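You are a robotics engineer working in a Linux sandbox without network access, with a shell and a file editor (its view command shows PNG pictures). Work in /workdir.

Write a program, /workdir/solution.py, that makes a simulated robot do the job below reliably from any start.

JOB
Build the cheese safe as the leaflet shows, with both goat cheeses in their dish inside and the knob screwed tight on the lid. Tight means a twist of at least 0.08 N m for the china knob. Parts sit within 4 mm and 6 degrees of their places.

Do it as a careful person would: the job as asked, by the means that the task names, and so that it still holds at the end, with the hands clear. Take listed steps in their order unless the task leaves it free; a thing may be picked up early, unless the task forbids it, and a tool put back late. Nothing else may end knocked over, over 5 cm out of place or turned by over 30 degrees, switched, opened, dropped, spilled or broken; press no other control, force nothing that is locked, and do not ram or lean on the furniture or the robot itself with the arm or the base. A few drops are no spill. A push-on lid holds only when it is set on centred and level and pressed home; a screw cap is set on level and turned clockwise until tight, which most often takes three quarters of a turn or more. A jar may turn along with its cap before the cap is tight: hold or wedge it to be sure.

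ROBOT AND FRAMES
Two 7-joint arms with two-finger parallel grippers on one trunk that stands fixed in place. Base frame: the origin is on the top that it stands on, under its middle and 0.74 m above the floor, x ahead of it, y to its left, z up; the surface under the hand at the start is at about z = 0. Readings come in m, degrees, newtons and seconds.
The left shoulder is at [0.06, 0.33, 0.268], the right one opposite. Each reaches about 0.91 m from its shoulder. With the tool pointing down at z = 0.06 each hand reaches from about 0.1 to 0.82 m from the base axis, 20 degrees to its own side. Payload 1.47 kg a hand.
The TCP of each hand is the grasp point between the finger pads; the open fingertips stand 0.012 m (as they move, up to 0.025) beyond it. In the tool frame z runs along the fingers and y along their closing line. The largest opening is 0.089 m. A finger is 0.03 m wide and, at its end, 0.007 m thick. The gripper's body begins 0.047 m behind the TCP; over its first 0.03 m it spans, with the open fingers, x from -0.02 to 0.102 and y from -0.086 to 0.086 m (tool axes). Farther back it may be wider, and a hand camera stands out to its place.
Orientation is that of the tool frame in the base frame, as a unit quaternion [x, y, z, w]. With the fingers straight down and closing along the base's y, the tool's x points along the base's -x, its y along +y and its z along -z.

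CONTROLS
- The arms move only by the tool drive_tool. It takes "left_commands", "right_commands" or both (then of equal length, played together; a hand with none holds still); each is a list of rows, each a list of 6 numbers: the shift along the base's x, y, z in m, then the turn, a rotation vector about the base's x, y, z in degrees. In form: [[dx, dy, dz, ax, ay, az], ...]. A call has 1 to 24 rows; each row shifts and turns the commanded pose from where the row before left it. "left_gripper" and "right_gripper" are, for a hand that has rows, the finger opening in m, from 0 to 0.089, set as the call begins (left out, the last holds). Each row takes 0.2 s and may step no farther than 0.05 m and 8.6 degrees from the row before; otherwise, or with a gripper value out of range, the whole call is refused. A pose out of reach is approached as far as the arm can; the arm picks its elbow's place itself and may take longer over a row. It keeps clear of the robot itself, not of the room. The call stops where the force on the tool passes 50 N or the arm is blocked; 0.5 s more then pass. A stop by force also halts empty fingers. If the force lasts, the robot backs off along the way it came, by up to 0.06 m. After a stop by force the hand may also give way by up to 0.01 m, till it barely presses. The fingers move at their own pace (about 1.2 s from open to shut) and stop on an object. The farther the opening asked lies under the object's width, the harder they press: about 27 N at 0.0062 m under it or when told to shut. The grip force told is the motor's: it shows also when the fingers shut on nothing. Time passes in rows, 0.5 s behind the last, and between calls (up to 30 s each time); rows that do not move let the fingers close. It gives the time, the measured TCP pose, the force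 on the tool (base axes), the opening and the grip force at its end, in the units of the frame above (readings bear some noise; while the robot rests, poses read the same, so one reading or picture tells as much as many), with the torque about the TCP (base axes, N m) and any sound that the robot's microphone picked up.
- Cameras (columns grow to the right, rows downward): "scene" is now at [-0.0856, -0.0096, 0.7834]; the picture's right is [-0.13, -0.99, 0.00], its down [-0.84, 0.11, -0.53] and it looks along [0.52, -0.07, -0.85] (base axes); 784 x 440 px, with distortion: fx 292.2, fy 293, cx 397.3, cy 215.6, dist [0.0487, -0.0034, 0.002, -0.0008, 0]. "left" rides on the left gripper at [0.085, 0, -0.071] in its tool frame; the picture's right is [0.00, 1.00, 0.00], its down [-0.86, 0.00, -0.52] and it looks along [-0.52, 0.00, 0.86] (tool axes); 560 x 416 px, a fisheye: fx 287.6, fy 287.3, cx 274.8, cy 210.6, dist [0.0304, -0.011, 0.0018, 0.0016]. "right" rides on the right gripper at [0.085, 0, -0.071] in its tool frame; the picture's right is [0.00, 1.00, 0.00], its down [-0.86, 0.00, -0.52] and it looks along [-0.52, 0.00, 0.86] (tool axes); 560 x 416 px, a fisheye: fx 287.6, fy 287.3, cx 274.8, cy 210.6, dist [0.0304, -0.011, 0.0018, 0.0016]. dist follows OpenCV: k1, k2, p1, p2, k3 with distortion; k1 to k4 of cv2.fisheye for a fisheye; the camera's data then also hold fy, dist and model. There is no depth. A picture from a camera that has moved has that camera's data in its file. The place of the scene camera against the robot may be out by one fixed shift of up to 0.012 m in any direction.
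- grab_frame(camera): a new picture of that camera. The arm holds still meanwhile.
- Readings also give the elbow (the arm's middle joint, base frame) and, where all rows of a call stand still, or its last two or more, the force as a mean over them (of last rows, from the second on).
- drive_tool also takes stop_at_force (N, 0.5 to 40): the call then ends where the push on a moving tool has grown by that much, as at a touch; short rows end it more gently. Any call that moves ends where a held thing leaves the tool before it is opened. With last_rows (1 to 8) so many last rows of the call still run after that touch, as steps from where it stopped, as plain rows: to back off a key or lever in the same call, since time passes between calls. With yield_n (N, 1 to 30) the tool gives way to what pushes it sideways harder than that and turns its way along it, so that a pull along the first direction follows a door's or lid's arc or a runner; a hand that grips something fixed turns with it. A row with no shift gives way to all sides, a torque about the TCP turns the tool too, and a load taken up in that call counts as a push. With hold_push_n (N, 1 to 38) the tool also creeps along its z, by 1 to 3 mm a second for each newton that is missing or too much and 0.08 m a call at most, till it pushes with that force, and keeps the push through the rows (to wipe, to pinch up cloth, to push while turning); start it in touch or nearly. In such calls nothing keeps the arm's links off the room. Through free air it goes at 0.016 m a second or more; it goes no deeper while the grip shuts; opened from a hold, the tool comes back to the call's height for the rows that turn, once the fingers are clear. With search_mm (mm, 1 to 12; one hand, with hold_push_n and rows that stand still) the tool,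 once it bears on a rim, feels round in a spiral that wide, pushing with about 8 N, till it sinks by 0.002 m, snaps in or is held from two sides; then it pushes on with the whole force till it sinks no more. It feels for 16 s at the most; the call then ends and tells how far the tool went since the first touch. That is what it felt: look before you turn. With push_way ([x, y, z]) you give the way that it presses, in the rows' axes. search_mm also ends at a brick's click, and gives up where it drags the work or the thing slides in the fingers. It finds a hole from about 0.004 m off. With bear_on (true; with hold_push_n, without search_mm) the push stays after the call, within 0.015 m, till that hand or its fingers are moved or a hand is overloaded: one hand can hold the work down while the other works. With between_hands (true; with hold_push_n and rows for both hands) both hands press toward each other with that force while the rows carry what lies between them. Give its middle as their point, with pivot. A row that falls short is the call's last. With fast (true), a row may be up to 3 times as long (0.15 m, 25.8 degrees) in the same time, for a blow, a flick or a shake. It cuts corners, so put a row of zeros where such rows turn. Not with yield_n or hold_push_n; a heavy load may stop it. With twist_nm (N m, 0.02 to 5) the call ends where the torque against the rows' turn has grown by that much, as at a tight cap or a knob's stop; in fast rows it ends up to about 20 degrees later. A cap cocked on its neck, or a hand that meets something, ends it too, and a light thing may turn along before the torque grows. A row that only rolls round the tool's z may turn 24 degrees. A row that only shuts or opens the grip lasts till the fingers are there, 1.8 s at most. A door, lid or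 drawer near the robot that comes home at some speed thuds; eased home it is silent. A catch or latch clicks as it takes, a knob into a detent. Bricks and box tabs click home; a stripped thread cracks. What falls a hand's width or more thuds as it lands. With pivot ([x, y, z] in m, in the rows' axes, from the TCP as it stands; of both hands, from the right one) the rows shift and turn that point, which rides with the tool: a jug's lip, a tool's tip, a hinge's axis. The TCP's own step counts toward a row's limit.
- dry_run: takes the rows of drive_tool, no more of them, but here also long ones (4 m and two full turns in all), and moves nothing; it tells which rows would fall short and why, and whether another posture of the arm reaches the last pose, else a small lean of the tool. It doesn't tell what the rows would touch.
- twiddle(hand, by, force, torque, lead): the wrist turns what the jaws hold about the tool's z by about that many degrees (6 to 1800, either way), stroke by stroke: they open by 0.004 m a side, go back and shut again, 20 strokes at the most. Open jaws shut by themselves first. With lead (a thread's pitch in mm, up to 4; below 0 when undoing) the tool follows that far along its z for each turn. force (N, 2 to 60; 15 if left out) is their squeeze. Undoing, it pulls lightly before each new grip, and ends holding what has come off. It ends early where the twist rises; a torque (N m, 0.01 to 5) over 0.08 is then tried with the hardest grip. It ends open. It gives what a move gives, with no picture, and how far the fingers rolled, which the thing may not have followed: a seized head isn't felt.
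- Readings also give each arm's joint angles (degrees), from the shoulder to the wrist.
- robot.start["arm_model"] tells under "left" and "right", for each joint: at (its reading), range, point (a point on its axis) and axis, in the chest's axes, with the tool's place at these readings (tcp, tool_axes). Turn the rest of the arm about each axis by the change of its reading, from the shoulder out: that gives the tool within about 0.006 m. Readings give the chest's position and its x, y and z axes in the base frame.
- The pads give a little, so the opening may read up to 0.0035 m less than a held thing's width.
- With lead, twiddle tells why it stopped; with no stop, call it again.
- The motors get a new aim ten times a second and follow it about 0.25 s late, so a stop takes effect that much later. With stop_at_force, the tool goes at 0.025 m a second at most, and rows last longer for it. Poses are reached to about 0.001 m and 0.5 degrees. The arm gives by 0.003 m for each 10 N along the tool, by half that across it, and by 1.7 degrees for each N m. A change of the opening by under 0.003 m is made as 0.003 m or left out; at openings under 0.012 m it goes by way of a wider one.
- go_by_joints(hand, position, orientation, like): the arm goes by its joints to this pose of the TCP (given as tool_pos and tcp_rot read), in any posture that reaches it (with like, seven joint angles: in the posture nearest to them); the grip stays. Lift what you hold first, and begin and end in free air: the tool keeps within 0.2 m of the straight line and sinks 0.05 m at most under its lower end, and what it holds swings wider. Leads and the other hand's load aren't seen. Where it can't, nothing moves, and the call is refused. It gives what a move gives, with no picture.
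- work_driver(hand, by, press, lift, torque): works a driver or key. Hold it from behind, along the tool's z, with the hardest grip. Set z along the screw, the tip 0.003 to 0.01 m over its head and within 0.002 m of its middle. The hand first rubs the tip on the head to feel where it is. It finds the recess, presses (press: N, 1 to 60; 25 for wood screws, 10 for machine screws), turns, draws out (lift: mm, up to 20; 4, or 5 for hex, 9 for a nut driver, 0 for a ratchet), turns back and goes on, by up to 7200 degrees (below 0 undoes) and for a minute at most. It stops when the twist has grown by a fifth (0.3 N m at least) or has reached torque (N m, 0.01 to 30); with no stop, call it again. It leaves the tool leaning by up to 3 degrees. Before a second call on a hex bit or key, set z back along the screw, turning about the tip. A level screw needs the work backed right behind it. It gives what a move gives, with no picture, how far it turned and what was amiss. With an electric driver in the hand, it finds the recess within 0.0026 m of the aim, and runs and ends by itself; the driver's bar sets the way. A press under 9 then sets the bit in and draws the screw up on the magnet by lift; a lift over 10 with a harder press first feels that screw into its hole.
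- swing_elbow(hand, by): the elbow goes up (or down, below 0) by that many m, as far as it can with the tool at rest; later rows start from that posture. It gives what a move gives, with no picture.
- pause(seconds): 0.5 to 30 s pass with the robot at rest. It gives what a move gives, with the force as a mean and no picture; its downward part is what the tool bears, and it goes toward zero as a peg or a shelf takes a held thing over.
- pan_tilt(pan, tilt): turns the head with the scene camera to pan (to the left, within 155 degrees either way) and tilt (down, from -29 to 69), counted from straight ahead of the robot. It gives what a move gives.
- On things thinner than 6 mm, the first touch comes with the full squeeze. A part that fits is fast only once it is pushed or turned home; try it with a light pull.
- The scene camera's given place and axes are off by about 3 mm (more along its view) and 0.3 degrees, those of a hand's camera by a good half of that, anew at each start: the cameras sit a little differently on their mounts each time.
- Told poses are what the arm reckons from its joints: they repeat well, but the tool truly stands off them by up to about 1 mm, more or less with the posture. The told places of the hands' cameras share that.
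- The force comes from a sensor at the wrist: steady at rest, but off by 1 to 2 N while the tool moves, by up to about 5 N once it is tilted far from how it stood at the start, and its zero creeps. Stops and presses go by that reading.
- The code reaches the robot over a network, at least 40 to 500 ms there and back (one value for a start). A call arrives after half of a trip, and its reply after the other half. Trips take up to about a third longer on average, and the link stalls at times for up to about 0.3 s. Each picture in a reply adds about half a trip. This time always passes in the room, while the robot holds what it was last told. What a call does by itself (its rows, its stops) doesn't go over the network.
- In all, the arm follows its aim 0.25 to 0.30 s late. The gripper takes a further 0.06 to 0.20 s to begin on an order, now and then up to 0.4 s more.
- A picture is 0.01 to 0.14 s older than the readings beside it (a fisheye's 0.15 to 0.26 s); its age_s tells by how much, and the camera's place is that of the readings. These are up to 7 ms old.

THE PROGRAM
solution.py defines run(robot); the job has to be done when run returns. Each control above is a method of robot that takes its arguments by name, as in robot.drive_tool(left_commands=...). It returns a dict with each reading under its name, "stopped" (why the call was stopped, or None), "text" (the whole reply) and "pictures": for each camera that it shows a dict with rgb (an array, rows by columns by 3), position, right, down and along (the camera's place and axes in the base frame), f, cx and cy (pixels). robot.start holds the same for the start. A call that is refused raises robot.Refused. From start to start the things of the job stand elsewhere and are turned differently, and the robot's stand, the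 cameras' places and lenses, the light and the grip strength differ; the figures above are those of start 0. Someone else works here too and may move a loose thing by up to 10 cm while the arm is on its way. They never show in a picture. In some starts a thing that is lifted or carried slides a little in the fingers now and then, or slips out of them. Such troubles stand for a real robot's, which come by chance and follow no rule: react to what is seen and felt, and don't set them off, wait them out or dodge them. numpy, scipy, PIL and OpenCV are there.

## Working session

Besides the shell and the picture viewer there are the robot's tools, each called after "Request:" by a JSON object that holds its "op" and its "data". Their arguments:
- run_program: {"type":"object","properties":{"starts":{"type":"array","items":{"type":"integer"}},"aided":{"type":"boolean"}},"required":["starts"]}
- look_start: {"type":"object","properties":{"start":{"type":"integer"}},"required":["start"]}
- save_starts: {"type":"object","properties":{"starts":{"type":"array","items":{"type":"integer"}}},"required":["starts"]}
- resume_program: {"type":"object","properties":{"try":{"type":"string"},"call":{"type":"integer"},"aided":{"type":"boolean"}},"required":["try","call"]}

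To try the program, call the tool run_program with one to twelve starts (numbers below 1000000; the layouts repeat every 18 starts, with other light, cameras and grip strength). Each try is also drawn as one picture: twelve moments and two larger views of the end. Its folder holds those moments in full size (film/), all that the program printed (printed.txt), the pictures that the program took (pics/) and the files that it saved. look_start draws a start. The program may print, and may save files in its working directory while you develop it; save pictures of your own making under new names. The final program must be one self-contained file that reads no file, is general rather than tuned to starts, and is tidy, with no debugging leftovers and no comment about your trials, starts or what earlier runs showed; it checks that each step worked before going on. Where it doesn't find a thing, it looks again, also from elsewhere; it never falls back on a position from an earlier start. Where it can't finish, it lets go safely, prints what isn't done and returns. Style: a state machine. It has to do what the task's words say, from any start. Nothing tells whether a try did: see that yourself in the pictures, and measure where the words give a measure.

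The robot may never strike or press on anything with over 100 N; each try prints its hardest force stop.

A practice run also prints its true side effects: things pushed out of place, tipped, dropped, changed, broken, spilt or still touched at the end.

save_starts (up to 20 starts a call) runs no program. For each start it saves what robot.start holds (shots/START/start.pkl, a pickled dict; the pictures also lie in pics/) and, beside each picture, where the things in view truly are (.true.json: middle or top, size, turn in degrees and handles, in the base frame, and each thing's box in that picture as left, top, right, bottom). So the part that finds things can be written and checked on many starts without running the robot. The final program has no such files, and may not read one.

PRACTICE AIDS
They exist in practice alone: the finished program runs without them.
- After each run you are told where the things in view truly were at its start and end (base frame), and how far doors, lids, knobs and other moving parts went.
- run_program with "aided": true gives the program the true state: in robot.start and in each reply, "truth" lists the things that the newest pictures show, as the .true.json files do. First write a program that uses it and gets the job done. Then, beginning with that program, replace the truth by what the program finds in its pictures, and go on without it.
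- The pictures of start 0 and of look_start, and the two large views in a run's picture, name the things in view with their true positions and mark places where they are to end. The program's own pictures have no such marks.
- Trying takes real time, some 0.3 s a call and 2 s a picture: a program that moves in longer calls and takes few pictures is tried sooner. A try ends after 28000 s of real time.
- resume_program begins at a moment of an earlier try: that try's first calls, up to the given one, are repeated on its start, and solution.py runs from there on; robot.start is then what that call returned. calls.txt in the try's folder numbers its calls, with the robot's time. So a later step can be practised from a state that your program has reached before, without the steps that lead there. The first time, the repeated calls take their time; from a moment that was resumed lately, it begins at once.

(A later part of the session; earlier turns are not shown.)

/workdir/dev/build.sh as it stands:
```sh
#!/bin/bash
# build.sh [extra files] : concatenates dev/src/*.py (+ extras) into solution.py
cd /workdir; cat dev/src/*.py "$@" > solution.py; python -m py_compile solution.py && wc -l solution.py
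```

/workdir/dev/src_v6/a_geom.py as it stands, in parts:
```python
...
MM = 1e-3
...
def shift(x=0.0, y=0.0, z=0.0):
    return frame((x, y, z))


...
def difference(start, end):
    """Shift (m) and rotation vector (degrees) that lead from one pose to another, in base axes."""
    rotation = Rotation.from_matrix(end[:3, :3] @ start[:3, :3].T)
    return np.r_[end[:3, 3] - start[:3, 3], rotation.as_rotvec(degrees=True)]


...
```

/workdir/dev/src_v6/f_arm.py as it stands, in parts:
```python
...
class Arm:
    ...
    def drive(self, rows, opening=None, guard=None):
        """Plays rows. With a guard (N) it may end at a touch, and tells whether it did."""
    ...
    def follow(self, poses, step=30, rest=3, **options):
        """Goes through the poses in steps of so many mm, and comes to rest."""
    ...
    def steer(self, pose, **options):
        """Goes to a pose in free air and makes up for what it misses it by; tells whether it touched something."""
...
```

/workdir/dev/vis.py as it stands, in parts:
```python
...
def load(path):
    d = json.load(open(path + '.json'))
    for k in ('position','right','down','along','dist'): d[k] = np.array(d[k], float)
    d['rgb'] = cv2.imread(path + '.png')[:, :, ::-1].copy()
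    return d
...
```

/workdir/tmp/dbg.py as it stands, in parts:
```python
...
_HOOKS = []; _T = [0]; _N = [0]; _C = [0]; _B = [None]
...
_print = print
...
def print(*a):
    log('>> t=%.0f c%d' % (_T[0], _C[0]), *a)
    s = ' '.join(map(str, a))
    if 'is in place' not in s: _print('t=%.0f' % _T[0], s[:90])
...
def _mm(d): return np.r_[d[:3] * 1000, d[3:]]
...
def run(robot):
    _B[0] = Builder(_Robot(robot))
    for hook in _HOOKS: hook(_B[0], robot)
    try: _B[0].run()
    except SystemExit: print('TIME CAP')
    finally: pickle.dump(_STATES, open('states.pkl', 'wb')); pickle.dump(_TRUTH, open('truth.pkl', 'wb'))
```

```bash
cd /workdir && for s in 89 94 100 87 102 97 99 92; do echo "== $s"; grep -E "twiddle|knob sunk" runs/041_start$s/log.txt | cut -c1-420; done
```

```text
== 89
   twiddle ['time: 1958.7', 'fingers rolled: 720.0', 'strokes: 6'] [373.6 -81.7 172.5]
   twiddle ['time: 2012.5', 'fingers rolled: 720.0', 'strokes: 6'] [374.2 -83.5 172.9]
   twiddle ['time: 2065.4', 'fingers rolled: 676.0', 'strokes: 6', 'stopped: the twist at the wrist rose to the torque asked for'] [374.8 -82.8 170.8]
   knob sunk 7.7 lid vs base [-1.2  1.8 -0.4  0.  -0.  -3.4]
== 94
   twiddle ['time: 1279.2', 'fingers rolled: 720.0', 'strokes: 6'] [278.6 -81.1 174.4]
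   twiddle ['time: 1323.4', 'fingers rolled: 720.0', 'strokes: 5'] [278.7 -78.9 172.7]
   twiddle ['time: 1384.0', 'fingers rolled: 676.0', 'strokes: 6', 'stopped: the twist at the wrist rose to the torque asked for'] [277.8 -79.5 171.3]
   knob sunk 7.6 lid vs base [-2.4 -0.  -0.3 -0.   0.  -0.5]
== 100
   twiddle ['time: 1557.5', 'fingers rolled: 720.0', 'strokes: 6'] [447.3 -95.2 173.8]
   twiddle ['time: 1610.8', 'fingers rolled: 720.0', 'strokes: 6'] [447.4 -96.3 171.5]
   twiddle ['time: 1664.0', 'fingers rolled: 720.0', 'strokes: 6'] [447.  -95.7 170.9]
   twiddle ['time: 1680.1', 'fingers rolled: 2.0', 'strokes: 2', 'stopped: the twist at the wrist rose to the torque asked for'] [447.1 -96.  169.9]
   knob sunk 6.6 lid vs base [ 2.1  1.1 -0.6  0.  -0.  -1.3]
== 87
   twiddle ['time: 1317.7', 'fingers rolled: 720.0', 'strokes: 6'] [351.8 -34.2 172.8]
   twiddle ['time: 1371.2', 'fingers rolled: 720.0', 'strokes: 6'] [350.1 -35.2 172.8]
   twiddle ['time: 1424.7', 'fingers rolled: 720.0', 'strokes: 6'] [348.2 -34.8 171.1]
   twiddle ['time: 1440.7', 'fingers rolled: 1.0', 'strokes: 2', 'stopped: the twist at the wrist rose to the torque asked for'] [347.2 -33.9 170.7]
   knob sunk 6.6 lid vs base [ 1.7  0.5  0.2  0.  -0.  -1.6]
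== 102
   twiddle ['time: 1126.4', 'fingers rolled: 720.0', 'strokes: 5'] [317.8 -19.3 173.9]
   twiddle ['time: 1188.4', 'fingers rolled: 720.0', 'strokes: 6'] [319.5 -18.9 173.6]
   twiddle ['time: 1233.9', 'fingers rolled: 720.0', 'strokes: 5'] [318.8 -18.5 171.3]
   twiddle ['time: 1256.2', 'fingers rolled: 11.0', 'strokes: 2', 'stopped: the twist at the wrist rose to the torque asked for'] [319.4 -17.5 170.7]
   knob sunk 6.6 lid vs base [-1.5 -1.  -0.4  0.   0.  -2.3]
== 97
   twiddle ['time: 1295.4', 'fingers rolled: 720.0', 'strokes: 5'] [243.6 -27.1 173. ]
   twiddle ['time: 1348.3', 'fingers rolled: 720.0', 'strokes: 5'] [242.5 -26.1 172.9]
   twiddle ['time: 1409.4', 'fingers rolled: 681.0', 'strokes: 6', 'stopped: the twist at the wrist rose to the torque asked for'] [241.9 -24.2 171.5]
   knob sunk 6.6 lid vs base [ 0.  -2.1  0.4 -0.  -0.  -2.8]
== 99
   twiddle ['time: 1336.2', 'fingers rolled: 720.0', 'strokes: 6'] [255.5 -81.4 174.3]
   twiddle ['time: 1379.8', 'fingers rolled: 720.0', 'strokes: 5'] [254.9 -80.7 171.8]
   twiddle ['time: 1440.7', 'fingers rolled: 673.0', 'strokes: 6', 'stopped: the twist at the wrist rose to the torque asked for'] [255.3 -80.2 170.6]
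   knob sunk 5.6 lid vs base [-1.4 -0.2 -0.4  0.  -0.  -2.3]
== 92
   twiddle ['time: 1242.4', 'fingers rolled: 720.0', 'strokes: 5'] [389.7   0.5 172.3]
   twiddle ['time: 1303.5', 'fingers rolled: 720.0', 'strokes: 6'] [389.3   2.3 172.1]
   twiddle ['time: 1356.6', 'fingers rolled: 720.0', 'strokes: 6'] [389.6   2.3 169.6]
   twiddle ['time: 1372.1', 'fingers rolled: 11.0', 'strokes: 2', 'stopped: the twist at the wrist rose to the torque asked for'] [390.3   1.7 169.8]
   knob sunk 7.7 lid vs base [-0.1  0.7 -0.4  0.  -0.  -1.1]
```

View /workdir/runs/041_start89/film.png

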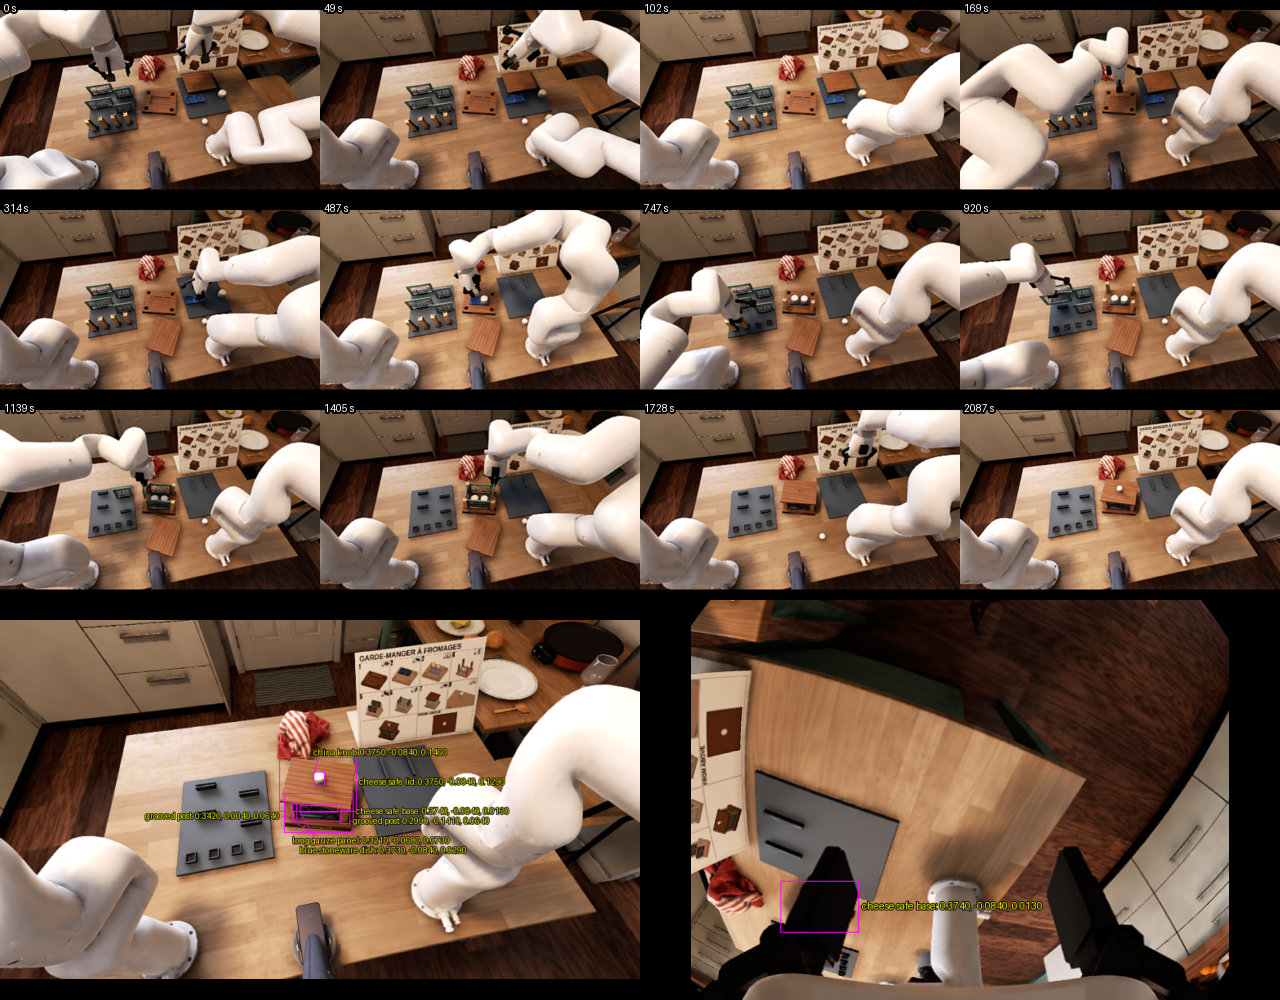

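```bash
cd /workdir && awk '/JOB.*short panel/{n++} n>=1' runs/041_start89/log.txt | cut -c1-210 | awk '/JOB.*lid/{exit} {print}' | head -120
```

```text
JOB t=1087 c585 left short panel [350.1 125.5  57.5] tilt 0  way 1 open 24 pen 0.0 pick [354.9 -35.2 103.7 124.7   0.    0. ] -> place 10 [395.5 -11.2  26. ] tilt 0 put [478.5 -45.5 119.7 209.8   0.    0. ]
   see short panel #90 0.47 0.47 0.24 0.28 0.47 0.40 [ 0.9 -0.5  0.   0.   0.  -0. ] tilt 0.0
   see short panel #90 0.47 0.47 0.24 0.28 0.47 0.40 [ 0. -0.  0. -0.  0. -0.] tilt 0.0
   see short panel #91 0.44 0.44 0.22 0.25 0.44 0.34 [-0.8 -0.3  0.  -0.   0.   0.9] tilt 0.0
   see short panel #92 0.53 0.53 0.22 0.53 0.53 0.34 [ 0.3 -0.1  0.1  0.   0.  -0.2] tilt 0.0
   grip 0.0 -> w 5.6 F 26.8
   load #93 0.29 [-0.6 -0.2 -0.3 -0.  -0.1 -0. ] w 5.6 F 26.9
   load #94 0.57 [ 0.   0.  -0.2 -0.   0.2 -0. ] w 5.6 F 26.8
   load #95 0.61 [ 0.2 -0.1 -0.2  0.1  0.1  0. ] w 5.6 F 27.0
   see post #95 0.80 0.80 [-0.2 -0.2 -0.   0.3 -0.1 -1.6] tilt 0.2
   see post #95 0.74 0.74 [-0.   0.1 -0.   0.3 -0.3 -0.4] tilt 0.1
   stages [-1.5  0.1  0.   0.   5.8 -0. ] [ 1.1  0.1  0.   0.   5.8 -0. ]
   feel r0 free [-1.4 -0.8 95.1 -0.2  5.7  0.1] tool [10.4 -1.1] F [-0.3 -0.2  0.4] lim 1.5 t 1140.0
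   feel r0 free [ 1.1  1.  84.8  0.3  5.6 -0.1] tool [6.9 1.5] F [-0.3  0.   0.7] lim 1.3 t 1154.8
   feel r0 touch [-0.4  0.1  1.1 -0.2  0.1 -0.2] tool [0.4 0.1] F [-1.5  0.3  5.3] lim 4.2 t 1170.5
   see post #96 0.78 0.78 [ 0.1 -0.1  0.   0.2  0.   0.7] tilt 0.4
   see post #96 0.61 0.61 [-0.   0.   0.   0.2  0.2  0.3] tilt 0.2
   see short panel #96 0.79 0.78 [-0.1 -0.3  0.   0.  -0.  -0. ] tilt 0.0
>> t=1177 c635 The short panel is in place.
JOB t=1195 c643 right short panel [455.  125.7  57.5] tilt 0  way 1 open 24 pen 0.0 pick [603.1  49.1 103.7 220.6   0.    0. ] -> place 9 [ 354.8 -155.8   26. ] tilt 0 put [342.4  30.6 119.7 133.6   0.    0. ]
   see short panel #97 0.71 0.71 0.52 0.70 0.71 0.39 [-0.8 -0.3  0.1 -0.  -0.  -0.2] tilt 0.0
   see short panel #97 0.71 0.71 0.52 0.43 0.72 0.39 [-0.   0.   0.1 -0.  -0.  -0. ] tilt 0.0
   see short panel #98 0.74 0.74 0.39 0.74 0.73 0.19 [ 0.   0.  -0.1  0.  -0.   0.1] tilt 0.0
   see short panel #99 0.72 0.72 0.50 0.72 0.72 0.25 [-0.1 -0.3  0.1  0.  -0.   0.1] tilt 0.0
   grip 0.0 -> w 5.6 F 27.3
   load #100 0.56 [-0.   0.9  0.2 -0.2 -0.   0.1] w 5.6 F 27.1
   load #101 0.58 [ 0.3 -0.3 -0.5 -0.   0.1 -0. ] w 5.6 F 26.7
   load #102 0.48 [ 0.5  0.2 -0.5 -0.   0.1  0. ] w 5.6 F 27.0
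   see post #102 0.56 0.56 [-0.2  0.6 -0.1 -0.4 -0.5  0.5] tilt 0.5
   see post #102 0.65 0.65 [-0.1  0.1 -0.  -0.7 -0.6  1.2] tilt 0.9
   stages [-2.6  0.6  0.   0.   5.8 -0.2] [ 0.4  0.6  0.   0.   5.8 -0.2]
   feel r0 free [-2.3  0.8 95.6  0.1  5.6 -0.3] tool [-12.   -1.4] F [-0.1 -0.3  0.2] lim 1.3 t 1262.7
   feel r0 free [-0.1  0.9 85.   0.1  5.8 -0.3] tool [-9.1 -1.4] F [-1.2 -0.2  0.6] lim 1.0 t 1277.9
   ! 1283.7 stopped in row 23 (right hand): the force on the tool changed by as much as [] [ 355.8 -154.3  140.5]
   load #103 0.66 [ 0.4  0.  -0.5 -0.   0.   0. ] w 5.6 F 27.3
   see post #103 0.61 0.61 [-0.   0.   0.  -0.  -0.  -0.7] tilt 0.6
   see post #103 0.78 0.78 [ 0.1  0.  -0.   0.1 -0.   0.8] tilt 0.8
   stages [-3.9  0.5  0.   0.   5.8 -0.1] [ 1.7  0.5  0.   0.   5.8 -0.1]
   feel r1 free [-3.8  0.9 95.6 -0.1  5.8 -0.1] tool [-13.9  -1. ] F [-0.3 -0.6  0.1] lim 1.2 t 1309.0
   feel r1 free [ 1.2  0.2 85.3 -0.2  5.9 -0.1] tool [-7.9 -0.3] F [-1.5 -0.2  0.8] lim 1.5 t 1324.2
   ! 1330.2 stopped in row 24 (right hand): the force on the tool changed by as much as [] [ 355.4 -154.7  138.5]
   load #104 0.63 [ 0.6  0.  -0.5 -0.   0.1  0. ] w 5.6 F 26.8
   see post #104 0.57 0.57 [ 0.  -0.1 -0.  -0.   0.2  0.2] tilt 0.5
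   see post #104 0.74 0.74 [-0.  -0.2  0.   0.1  0.3  0.3] tilt 0.5
   stages [-2.4  0.6  0.  -0.   5.8  0. ] [ 1.   0.6  0.  -0.   5.8  0. ]
   feel r2 free [-2.5  0.2 95.3 -0.3  5.9 -0.1] tool [-12.8  -0.1] F [-0.2 -0.3  0.1] lim 1.2 t 1357.2
   feel r2 free [ 0.3  1.5 85.2  0.2  6.1 -0.1] tool [-9.2 -2.3] F [-0.3 -0.5  0.1] lim 1.2 t 1374.2
   ! 1380.2 stopped in row 24 (right hand): the force on the tool changed by as much as [] [ 354.8 -154.6  138.1]
   load #105 0.68 [ 0. -0.  0.  0.  0. -0.] w 5.6 F 26.5
   see post #105 0.62 0.62 [-0.1  0.1  0.   0.2  0.1  0.5] tilt 0.3
   see post #105 0.68 0.68 [ 0.   0.3 -0.  -0.  -0.2  0.3] tilt 0.7
   stages [-3.3  0.5  0.   0.   5.8 -0.1] [ 1.8  0.4  0.   0.   5.8 -0.1]
   feel r3 free [-3.   0.9 94.1  0.   6.  -0.4] tool [-13.4  -1.4] F [-0.1 -0.5  0. ] lim 1.2 t 1407.4
   feel r3 free [ 0.7  0.4 85.1  0.1  6.   0.1] tool [-8.9 -0.9] F [-0.8 -0.3  0.4] lim 1.4 t 1422.4
   ! 1428.5 stopped in row 24 (right hand): the force on the tool changed by as much as [] [ 354.9 -154.6  137.2]
>> t=1432 c765 INSERT: the short panel does not go into its place
   load #106 0.60 [-1.8  0.2  2.  -0.  -0.5  0. ] w 5.6 F 27.0
   load #107 0.60 [-0.  0. -0. -0. -0.  0.] w 5.6 F 26.8
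   feel r0 touch [-0.2 -1.5 18.5 -0.4  0.   0.1] tool [-0.2  1.5] F [ 0.9 -0.3  1.2] lim 1.0 t 1456.3
   feel r0 touch [ 1.1  1.3 19.8  0.4 -0.2  0.1] tool [ 1.2 -1.6] F [ 0.  -0.6  2.5] lim 1.0 t 1462.2
   feel r0 free [ 0.2 -1.5 13.   0.3 -0.1  0.1] tool [0.2 1.4] F [-0.1 -0.3  0.1] lim 1.1 t 1478.3
   feel r0 touch [ 0.1 -1.1  0.2 -0.   0.2 -0.3] tool [0.1 1.1] F [ 1.  -1.6  4.3] lim 4.0 t 1489.4
   see short panel #108 0.75 0.75 0.41 0.75 0.75 0.22 [-0.1  0.7 -0.  -0.  -0.  -0.4] tilt 0.0
>> t=1496 c805 The short panel is set down.
JOB t=1496 c807 right short panel [453.9 125.7  57.6] tilt 0  way 1 open 24 pen 0.0 pick [602.4  49.2 103.8 220.1   0.    0. ] -> place 9 [ 354.6 -155.3   26. ] tilt 0 put [342.5  30.7 119.7 133.6   0.    0. ]
   see short panel #109 0.77 0.77 0.43 0.48 0.77 0.22 [ 0.5  0.1  0.  -0.  -0.   0.3] tilt 0.0
   see short panel #109 0.77 0.77 0.43 0.77 0.77 0.21 [ 0.  0.  0. -0. -0.  0.] tilt 0.0
   see short panel #110 0.77 0.77 0.39 0.77 0.77 0.36 [-0.4 -0.4  0.   0.  -0.  -0.2] tilt 0.0
   see short panel #111 0.71 0.71 0.38 0.71 0.71 0.23 [-0.3 -0.1 -0.1  0.  -0.  -0.2] tilt 0.0
   grip 0.0 -> w 5.6 F 26.9
   load #112 0.64 [ 0.5  0.9 -0.3 -0.2  0.1  0.1] w 5.6 F 26.3
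   load #113 0.69 [ 0.3 -0.3 -0.2  0.   0.  -0. ] w 5.6 F 26.3
   load #114 0.63 [ 0.7  0.2 -0.5 -0.   0.1  0. ] w 5.6 F 26.4
   see post #114 0.56 0.56 [ 0.1 -0.2 -0.   0.5  0.4 -0.6] tilt 0.4
   see post #114 0.72 0.72 [-0.  -0.1  0.  -0.1 -0.5  0.5] tilt 1.1
   stages [-1.   0.   0.   0.   5.8 -0.4] [-0.5  0.   0.   0.   5.8 -0.4]
   feel r0 free [-0.7 -0.8 95.2 -0.3  5.9 -0.4] tool [-10.9   0.9] F [-0.1 -0.5  0. ] lim 1.0 t 1551.2
   feel r0 free [-1.   0.3 84.9  0.2  5.8 -0.4] tool [-10.   -0.9] F [-0.2 -0.5  0.1] lim 1.1 t 1565.9
   feel r0 touch [ 0.4 -0.2  1.6 -0.3 -0.2  0. ] tool [0.4 0.2] F [-0.8 -3.2  5. ] lim 4.0 t 1581.4
   see post #115 0.68 0.68 [-0.1 -0.1 -0.  -0.5 -1.2 -0.2] tilt 1.0
   see post #115 0.66 0.66 [-0.  -0.2  0.  -0.1 -0.1 -0.7] tilt 1.3
   see short panel #115 0.89 0.89 [ 0.2  0.6 -0.  -0.   0.  -0.1] tilt 0.0
>> t=1588 c859 The short panel is in place.
```

```bash
cd /workdir && awk '/JOB.*knob/{n++} n>=1' runs/041_start100/log.txt | cut -c1-260 | head -60; echo; echo == 99; grep -B12 -A8 "did not get" runs/041_start99/log.txt | cut -c1-260
```

```text
JOB t=1150 c727 right knob [ 246.5 -181.5   15.5] tilt 180  way 1 open 48 pen 3.0 pick [249.9  39.6  30.4 200.4  -0.  -30. ] -> place None [ 124.5 -160.    15. ] tilt 90 put [182.1  69.   27.3 111.    0.   60. ]
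   see knob #104 0.77 0.77 [-0. -0. -0.  0.  0. -0.] tilt 180.0
   see knob #105 0.75 0.75 [-0.1 -1.   0.1  0.   0.  -0. ] tilt 180.0
   see knob #106 0.47 0.48 [ 0.1  0.2  0.5 -0.   0.   0. ] tilt 180.0
   grip 24.0 -> w 29.5 F 16.1
   load #107 0.53 [ 0.5  0.1  0.9 -0.  -0.1 -0. ] w 29.5 F 17.0
   load #108 0.53 [ 0.  -0.5  0.3 -0.   0.1  0. ] w 29.5 F 16.1
   load #109 0.61 [ 0.6  0.4 -1.2 -0.  -0.7  0. ] w 29.5 F 16.3
   feel r0 touch [-0.3  1.2 -0.5  0.1  0.2 -0.1] tool [-1.2  0.3] F [-0.4 -1.   3.1] lim 0.2 t 1236.8
   see knob #110 0.17 0.19 [0. 0. 0. 0. 0. 0.] tilt 90.0
>> t=1242 c758 RELEASE: the knob is not seen where it was put
>> t=1291 c793 SURVEY: a move was refused (it found no way there; nothing moved)
SURVEY t=1366 c848 #128 board [390 200   5] t0 s62; board [ 381 -361    5] t0 s58; base [446 -96  14] t0 s55; knob [ 136 -160   15] t79 s65 placed [0, 1, 2, 3, 4, 5, 6, 7, 8, 9, 10, 11] []
JOB t=1391 c857 right knob [ 135.6 -159.6   14.7] tilt 80  way 1 open 48 pen 0.0 pick [191.5  62.8  31.6 116.3   0.1 -19.6] -> place None [ 140. -130.    0.] tilt 0 put [210.5  71.9  30.3 108.1  -0.   60. ]
   see knob #129 0.91 0.91 [-0.1  0.  -0.   0.  -0.   0. ] tilt 76.3
   see knob #130 0.87 0.87 [ 0.  -0.1  0.5 -0.1 -0.1  0.4] tilt 76.2
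   see knob #131 0.80 0.80 [-0.2 -0.   0.6  0.3  0.2 -0.9] tilt 76.4
   grip 24.0 -> w 29.5 F 16.5
   load #132 0.54 [ 0.1 -0.3  1.  -0.   0.1 -0. ] w 29.5 F 16.3
   load #133 0.58 [ 0.1  0.1  0.3  0.  -0.   0. ] w 29.5 F 15.6
   load #134 0.61 [ 0.2  0.1 -0.3  0.  -0.  -0. ] w 29.5 F 16.4
   feel r0 touch [-0.5  0.  -2.2  0.1 -0.1  0.2] tool [-1.8 -0.4] F [-0.5 -0.8  2.7] lim 0.0 t 1446.3
   see knob #135 0.86 0.86 [-1.5  0.2 -0.1 -0.  -0.  -0. ] tilt 0.0
>> t=1452 c890 The knob is set down.
JOB t=1452 c892 right knob [ 138.5 -129.8   15.4] tilt 0  way 1 open 48 pen 0.0 pick [215.   68.6  38.6 171.4   0.    0. ] -> place 12 [444.1 -96.8 137.2] tilt 0 put [449.3  31.3 175.8 191.5   0.    0. ]
   see knob #136 0.92 0.92 [-0. -0. -0.  0. -0.  0.] tilt 0.0
   see knob #137 0.85 0.85 [-0.3 -0.2 -0.1 -0.  -0.   0. ] tilt 0.0
   see knob #138 0.74 0.74 [-0.4 -0.5 -0.1  0.  -0.  -0. ] tilt 0.0
   grip 24.0 -> w 29.5 F 16.3
   load #139 0.63 [ 1.1  0.   0.3 -0.   0.9  0. ] w 29.5 F 16.2
   load #140 0.73 [ 0.1 -0.   0.1  0.   0.4 -0. ] w 29.5 F 15.9
   load #141 0.74 [ 0.   0.   0.  -0.   0.3  0. ] w 29.5 F 16.5
   see lid #141 0.41 0.83 [ 2.5  1.  -0.2  0.   0.   0.1] tilt 0.0
   feel r0 touch [-0.2  0.1 -1.4  0.   0.1 -0.1] tool [0.2 0.1] F [-0.4 -1.2  1.1] lim -0.1 t 1506.4
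   twiddle ['time: 1557.5', 'fingers rolled: 720.0', 'strokes: 6'] [447.3 -95.2 173.8]
   twiddle ['time: 1610.8', 'fingers rolled: 720.0', 'strokes: 6'] [447.4 -96.3 171.5]
   twiddle ['time: 1664.0', 'fingers rolled: 720.0', 'strokes: 6'] [447.  -95.7 170.9]
   ! 1680.1 the twist at the wrist rose to the torque asked for [] [447.1 -96.  169.9]
   twiddle ['time: 1680.1', 'fingers rolled: 2.0', 'strokes: 2', 'stopped: the twist at the wrist rose to the torque asked for'] [447.1 -96.  169.9]
   see lid #142 0.85 0.85 [ 1.3  1.1  0.3  0.   0.  -1.4] tilt 0.0
   knob sunk 6.6 lid vs base [ 2.1  1.1 -0.6  0.  -0.  -1.3]
>> t=1684 c939 The knob is in place.
>> t=1698 c944 The cheese safe is built.

== 99
   load #37 0.80 [ 0.1  0.2 -0.3 -0.   0.   0. ] w 43.5 F 2.9
   load #38 0.80 [ 0.1 -0.  -0.2 -0.  -0.4 -0. ] w 43.5 F 2.9
   see dish #38 0.54 0.54 [-0.  -0.4  0.2 -0.  -0.   0.3] tilt 0.0
   feel r0 touch [-0.5 -0.3  0.4 -0.1 -0.2 -0.2] tool [-0.   0.6] F [ 0.  -1.3  2.3] lim 1.0 t 369.9
   see dish #39 0.78 0.79 [ 0.1  0.3  0.1 -0.  -0.  -0.4] tilt 0.0
   see cheese #39 0.88 0.88 [-0.5 -0.3  0.1  0.  -0.  -0. ] tilt 0.0
>> t=375 c216 The cheese is in place.
JOB t=375 c218 right post [174.2 109.6  67.5] tilt 0  way 1 open 38 pen 0.0 pick [454.2  75.4 111.  194.    0.    0. ] -> place 6 [ 170.1 -112.5    6. ] tilt 0 put [243.8  63.2 107.  173.3   0.    0. ]
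   see post #40 0.76 0.76 [-0.  -0.7  0.   0.  -0.   0.6] tilt 0.0
   see post #40 0.76 0.76 [ 0.   0.   0.   0.  -0.   0.1] tilt 0.0
   see post #41 0.73 0.74 [-0.2 -0.9  0.   0.  -0.  -0.6] tilt 0.0
   ! 389.8  ['right hand out of reach, approached as far as the arm can: row 7 (row 7: joint 1 at its end (1 is at the shoulder); short by 0.004 m and 0.0 degrees)'] [175.  108.3 133.3]
>> t=390 c227 APPROACH: the right hand did not get where it was sent
SURVEY t=476 c286 #53 board [289 200   5] t0 s51; board [ 290 -360    5] t0 s45; base [255 -80  13] t0 s52; lid [ 368 -360   36] t0 s57; long  [406 255  58] t0 s48; long  [305 255  58] t0 s46; short [356 125  58] t0 s46; short [249 125  58] t0 s43; post [174 1
JOB t=476 c288 left post [174.5 109.4  67.6] tilt 0  way 1 open 38 pen 0.0 pick [248.5 -62.6 111.1 151.2   0.    0. ] -> place 6 [ 168.2 -112.9    6. ] tilt 0 put [456.  -76.3 107.  133.    0.    0. ]
   see post #54 0.83 0.83 [ 1.5  1.2  0.  -0.   0.   0.7] tilt 0.0
   see post #54 0.84 0.84 [ 0.  -0.   0.  -0.   0.   0.1] tilt 0.0
   see post #55 0.73 0.73 [-0.2  0.2  0.  -0.  -0.  -0.1] tilt 0.0
   see post #56 0.73 0.73 [-0.2  0.9  0.1 -0.   0.  -0.3] tilt 0.0
   grip 12.0 -> w 20.0 F 22.0
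   load #57 0.75 [ 0.5  0.1 -1.2 -0.1  0.5  0. ] w 20.0 F 21.8
```

```bash
cd /workdir && echo == 92; grep -B8 -A14 "GRASP: stopped" runs/041_start92/log.txt | cut -c1-260; echo == 94; grep -B14 -A3 "The post is set down" runs/041_start94/log.txt | cut -c1-240
```

```text
== 92
>> t=759 c535 The long panel is in place.
JOB t=759 c537 left short panel [349.9 225.8  57.5] tilt 0  way 1 open 24 pen 0.0 pick [308.  -19.8 103.7 109.6   0.    0. ] -> place 9 [315.7   2.7  26. ] tilt 0 put [415.3 -52.  119.7 142.3   0.    0. ]
   see short panel #82 0.72 0.72 0.42 0.39 0.72 0.42 [ 0.6  0.5 -0.  -0.  -0.  -0. ] tilt 0.0
   see short panel #82 0.72 0.72 0.42 0.39 0.72 0.42 [ 0.  0. -0. -0. -0. -0.] tilt 0.0
   see short panel #83 0.65 0.65 0.40 0.40 0.65 0.38 [-0.2  0.2  0.1 -0.   0.   0.3] tilt 0.0
   see short panel #84 0.68 0.68 0.41 0.40 0.68 0.41 [-0.1 -0.2  0.2 -0.  -0.   0.1] tilt 0.0
   grip 0.0 -> w 5.5 F 23.8
   ! 777.1 stopped in row 6 (left hand): the held thing left the tool; the commanded p [] [350.3 226.5 152.4]
>> t=777 c549 GRASP: stopped in row 6 (left hand): the held thing left the tool; the commanded pose is now the measured one
SURVEY t=850 c607 #96 board [389 300   5] t0 s75; board [ 389 -259    5] t0 s52; base [390   2  13] t0 s58; lid [ 468 -260   36] t0 s59; short [455 226  57] t0 s57; knob [ 132 -191   16] t0 s77; short [350 227  58] t0 s63 placed [0, 1, 2, 3, 4, 5, 6, 7, 8] []
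JOB t=872 c616 left short panel [350.2 227.3  57.5] tilt 0  way 1 open 24 pen 0.0 pick [307.9 -19.5 103.7 109.4   0.    0. ] -> place 9 [315.7   2.2  26. ] tilt 0 put [415.8 -52.  119.7 142.2   0.    0. ]
   see short panel #97 0.71 0.71 0.39 0.40 0.71 0.42 [ 0.4  0.5  0.  -0.   0.  -0.2] tilt 0.0
   see short panel #97 0.71 0.71 0.39 0.40 0.71 0.42 [ 0. -0.  0. -0.  0. -0.] tilt 0.0
   see short panel #98 0.66 0.66 0.36 0.31 0.66 0.39 [-0.2 -0.2  0.1  0.   0.   0.6] tilt 0.0
   see short panel #99 0.69 0.69 0.37 0.35 0.69 0.34 [-0.3  0.2  0.  -0.   0.   0. ] tilt 0.0
   grip 0.0 -> w 5.5 F 24.2
   load #100 0.19 [ 0.3  0.4 -0.  -0.  -0.1  0.1] w 5.5 F 23.5
   load #101 0.59 [ 0.   0.3  0.   0.  -0.1  0. ] w 5.5 F 23.6
   load #102 0.71 [ 0.1  0.1  0.   0.   0.  -0. ] w 5.5 F 23.7
   see post #102 0.71 0.71 [-0.   0.   0.  -0.6  0.5  1.4] tilt 0.9
   see post #102 0.70 0.70 [ 0.1  0.2  0.3 -0.7  0.5  1.4] tilt 0.8
   stages [-0.6 -0.8  0.  -0.   5.8  0.2] [ 2.5 -0.8  0.  -0.   5.8  0.2]
   feel r0 free [-1.2 -1.1 94.7 -0.2  6.1  0.5] tool [11.6 -1.3] F [ 1.3 -0.5 -0.4] lim 0.8 t 914.6
== 94
   unreachable right 11 [633.5  78.4 120.3 102.2  -0.  -15. ] short: row 10, 11 (row 10: the arm would meet the other arm; short by 0.037 m and 2.0 degrees; no 
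   unreachable right 11 [632.1  79.  122.1 101.6  -0.  -15. ] short: row 10, 11 (row 10: the arm would meet the other arm; short by 0.044 m and 3.0 degrees; no 
   unreachable right 11 [630.8  79.6 124.  101.   -0.  -15. ] short: row 10, 11 (row 10: the arm would meet the other arm; short by 0.05 m and 3.0 degrees; no c
JOB t=653 c441 left post [174.5 290.4  67.5] tilt 0  way 1 open 38 pen 0.0 pick [124.3 -18.6 110.5 199.1  -0.  -15. ] -> place None [320. 410.   0.] tilt 0 put [275.3  17.3 100.5 192.7   0.  -15. ]
   see post #61 0.60 0.60 [ 0.1 -0.2  0.  -0.  -0.  -0.6] tilt 0.0
   see post #61 0.60 0.60 [ 0.   0.   0.  -0.  -0.  -0.1] tilt 0.0
   see post #62 0.66 0.67 [-0.6  0.2  0.1  0.  -0.  -0.9] tilt 0.0
   see post #63 0.51 0.62 [-1.6 -0.2  0.4  0.  -0.   0.8] tilt 0.0
   grip 12.0 -> w 20.0 F 21.6
   load #64 0.81 [ 2.   0.6 -1.4 -0.1  0.8 -0. ] w 20.0 F 21.9
   load #65 0.84 [-0.   0.1 -0.1 -0.1 -0.1 -0. ] w 20.0 F 22.1
   load #66 0.84 [-0. -0.  0. -0. -0. -0.] w 20.0 F 22.0
   feel r0 touch [ 0.1  0.5  1.3 -0.   0.1 -0.3] tool [0.2 0.1] F [-0.4  0.   3.8] lim 1.9 t 695.2
   see post #67 0.55 0.60 [ 0.9  0.5  0.   0.  -0.   0.1] tilt 0.0
>> t=700 c470 The post is set down.
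JOB t=700 c472 left post [320.9 410.5  57.5] tilt 0  way 1 open 38 pen 0.0 pick [273.   17.1 101.  102.9   0.    0. ] -> place 3 [ 227.5 -157.3    5.7] tilt 0 put [515.3 -71.  106.7 272.6   0.    0. ]
   see post #68 0.72 0.71 [ 0.1  1.  -0.   0.  -0.   0.3] tilt 0.0
   see post #68 0.71 0.71 [-0.  0. -0.  0. -0.  0.] tilt 0.0
```

```bash
cd /workdir
awk '$0 ~ /12(7[5-9]|8[0-9])\./' runs/041_start89/calls.txt | cut -c1-220; cat tmp/mkresume.py; grep -n "12[6-9][0-9]\.\|129[0-2]\." runs/041_start100/calls.txt | cut -c1-260 | tail -22
```

```text
683 1275.0 s drive_tool
684 1276.5 s drive_tool
685 1277.9 s drive_tool
686 1283.7 s drive_tool
687 1287.3 s drive_tool
# mkresume.py run_dir call cap [forget] : writes tmp/res.py, which gives a resumed run the mounts, holders and world of that run
import sys,glob,pickle,re,numpy as np
d=sys.argv[1]; call=int(sys.argv[2]); import os; f=min(glob.glob(os.environ.get('FIRST',d)+'/world*.pkl'),key=lambda f:int(re.findall(r'world(\d+)',f)[0]))
W=pickle.load(open(f,'rb')); mounts,things=W[:2]
S=pickle.load(open(d+'/states.pkl','rb'))
n=max(S)-sum('grab_frame' in l for l in open(d+'/calls.txt') if l.split()[0].isdigit() and int(l.split()[0])>call)
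st=S[n]; now=st[3]
if st[4] and len(sys.argv)>4: now=[t for t in now if not np.allclose(t[1],st[4][1])]
print('look',n,[(t[0],t[2]) for t in now])
open('tmp/res.py','w').write('''
def _resume(b, robot):
    _CAP[0] = robot.start['time'] + %s; w = b.world; K = {k.name: k for k in KINDS}
    for a in b.arms: a.mount, a.calibrated = np.array(%r[a.side]), True
    first = w.things = [Thing(K[name], np.array(pose)) for name, pose in %r]; w.fence()
    w.things = [Thing(K[name], np.array(pose), place) for name, pose, place in %r]
    for t in first:
        if t.kind.holder and not any(np.linalg.norm(o.middle() - t.middle()) < .012 for o in w.all(t.kind)): w.note_holder(t)
_HOOKS.append(_resume)
'''%(sys.argv[3],{k:v.round(7).tolist() for k,v in mounts.items()},[(n,p.round(7).tolist()) for n,p,_ in things],[(n,p.round(7).tolist(),pl) for n,p,pl in now]))
777:777 1266.2 s drive_tool
778:778 1266.4 s grab_frame
779:779 1266.8 s dry_run
780:780 1269.5 s drive_tool
781:781 1270.8 s drive_tool
782:782 1271.2 s grab_frame
783:783 1271.5 s dry_run
784:784 1274.3 s drive_tool
785:785 1275.7 s drive_tool
786:786 1275.8 s grab_frame
787:787 1276.9 s drive_tool
788:788 1277.2 s dry_run
789:789 1282.7 s drive_tool
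790:790 1288.2 s drive_tool
791:791 1289.8 s drive_tool
792:792 1291.1 s drive_tool
793:793 1291.6 s dry_run
794:794 1295.9 s drive_tool
795:795 1297.5 s drive_tool
796:796 1297.7 s grab_frame
797:797 1298.0 s dry_run
798:798 1299.9 s drive_tool
```

```bash
cd /workdir && python - <<'E'
import pickle,numpy as np
S=pickle.load(open('runs/041_start89/states.pkl','rb')); j=S[102][4]
T=j[3]@j[2]; print(T.round(4))
open('tmp/x6.py','w').write('''
def _x(b, robot):
    arm = b.arms[0]; T = np.array(%r)
    def show(tag): _print(tag, _mm(difference(T, arm.pose)), 'F', arm.force, 'M', (np.array(_R[0]['right_moment'])*1000).round(0))
    _R = [None]; c = arm.call
    def call(control, **k): _R[0] = c(control, **k); return _R[0]
    arm.call = call
    arm.drive([arm.STILL]*2); show('start')
    for mode in ('plain', 'yield'):
        top = shift(z=0.08) @ T
        arm.steer(top, step=3, rest=2, guard=8); show('top')
        if mode == 'plain':
            for h in (60, 40, 30, 25, 20, 15, 10):
                r = arm.follow([shift(z=h*MM) @ T], step=3, rest=2, guard=8); show('h%%d %%s' %% (h, r))
                if r: break
        else:
            rows = [[0, 0, -0.0033, 0, 0, 0]] * 23
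            r = arm.call(b.arms[0].robot.drive_tool, right_commands=rows, yield_n=2, stop_at_force=8); arm.aim = arm.pose
            _print([l for l in r['text'].split('\\n') if not l.startswith(('left_', 'right_', 'chest', 'head'))]); show('yield')
            arm.drive([arm.STILL]*2); show('rest')
    raise SystemExit
_HOOKS.append(_x)
'''%T.round(6).tolist())
E
sed -i 's/^    for hook in _HOOKS: hook(_B\[0\], robot)$/    try:\n        for hook in _HOOKS: hook(_B[0], robot)\n    except SystemExit: return/' tmp/dbg.py; dev/build.sh tmp/dbg.py tmp/x6.py
```

```text
[[ 0.9621 -0.2727 -0.0012  0.3548]
 [-0.2727 -0.9621  0.0036 -0.1555]
 [-0.0022 -0.0031 -1.      0.1194]
 [ 0.      0.      0.      1.    ]]
2111 solution.py
```

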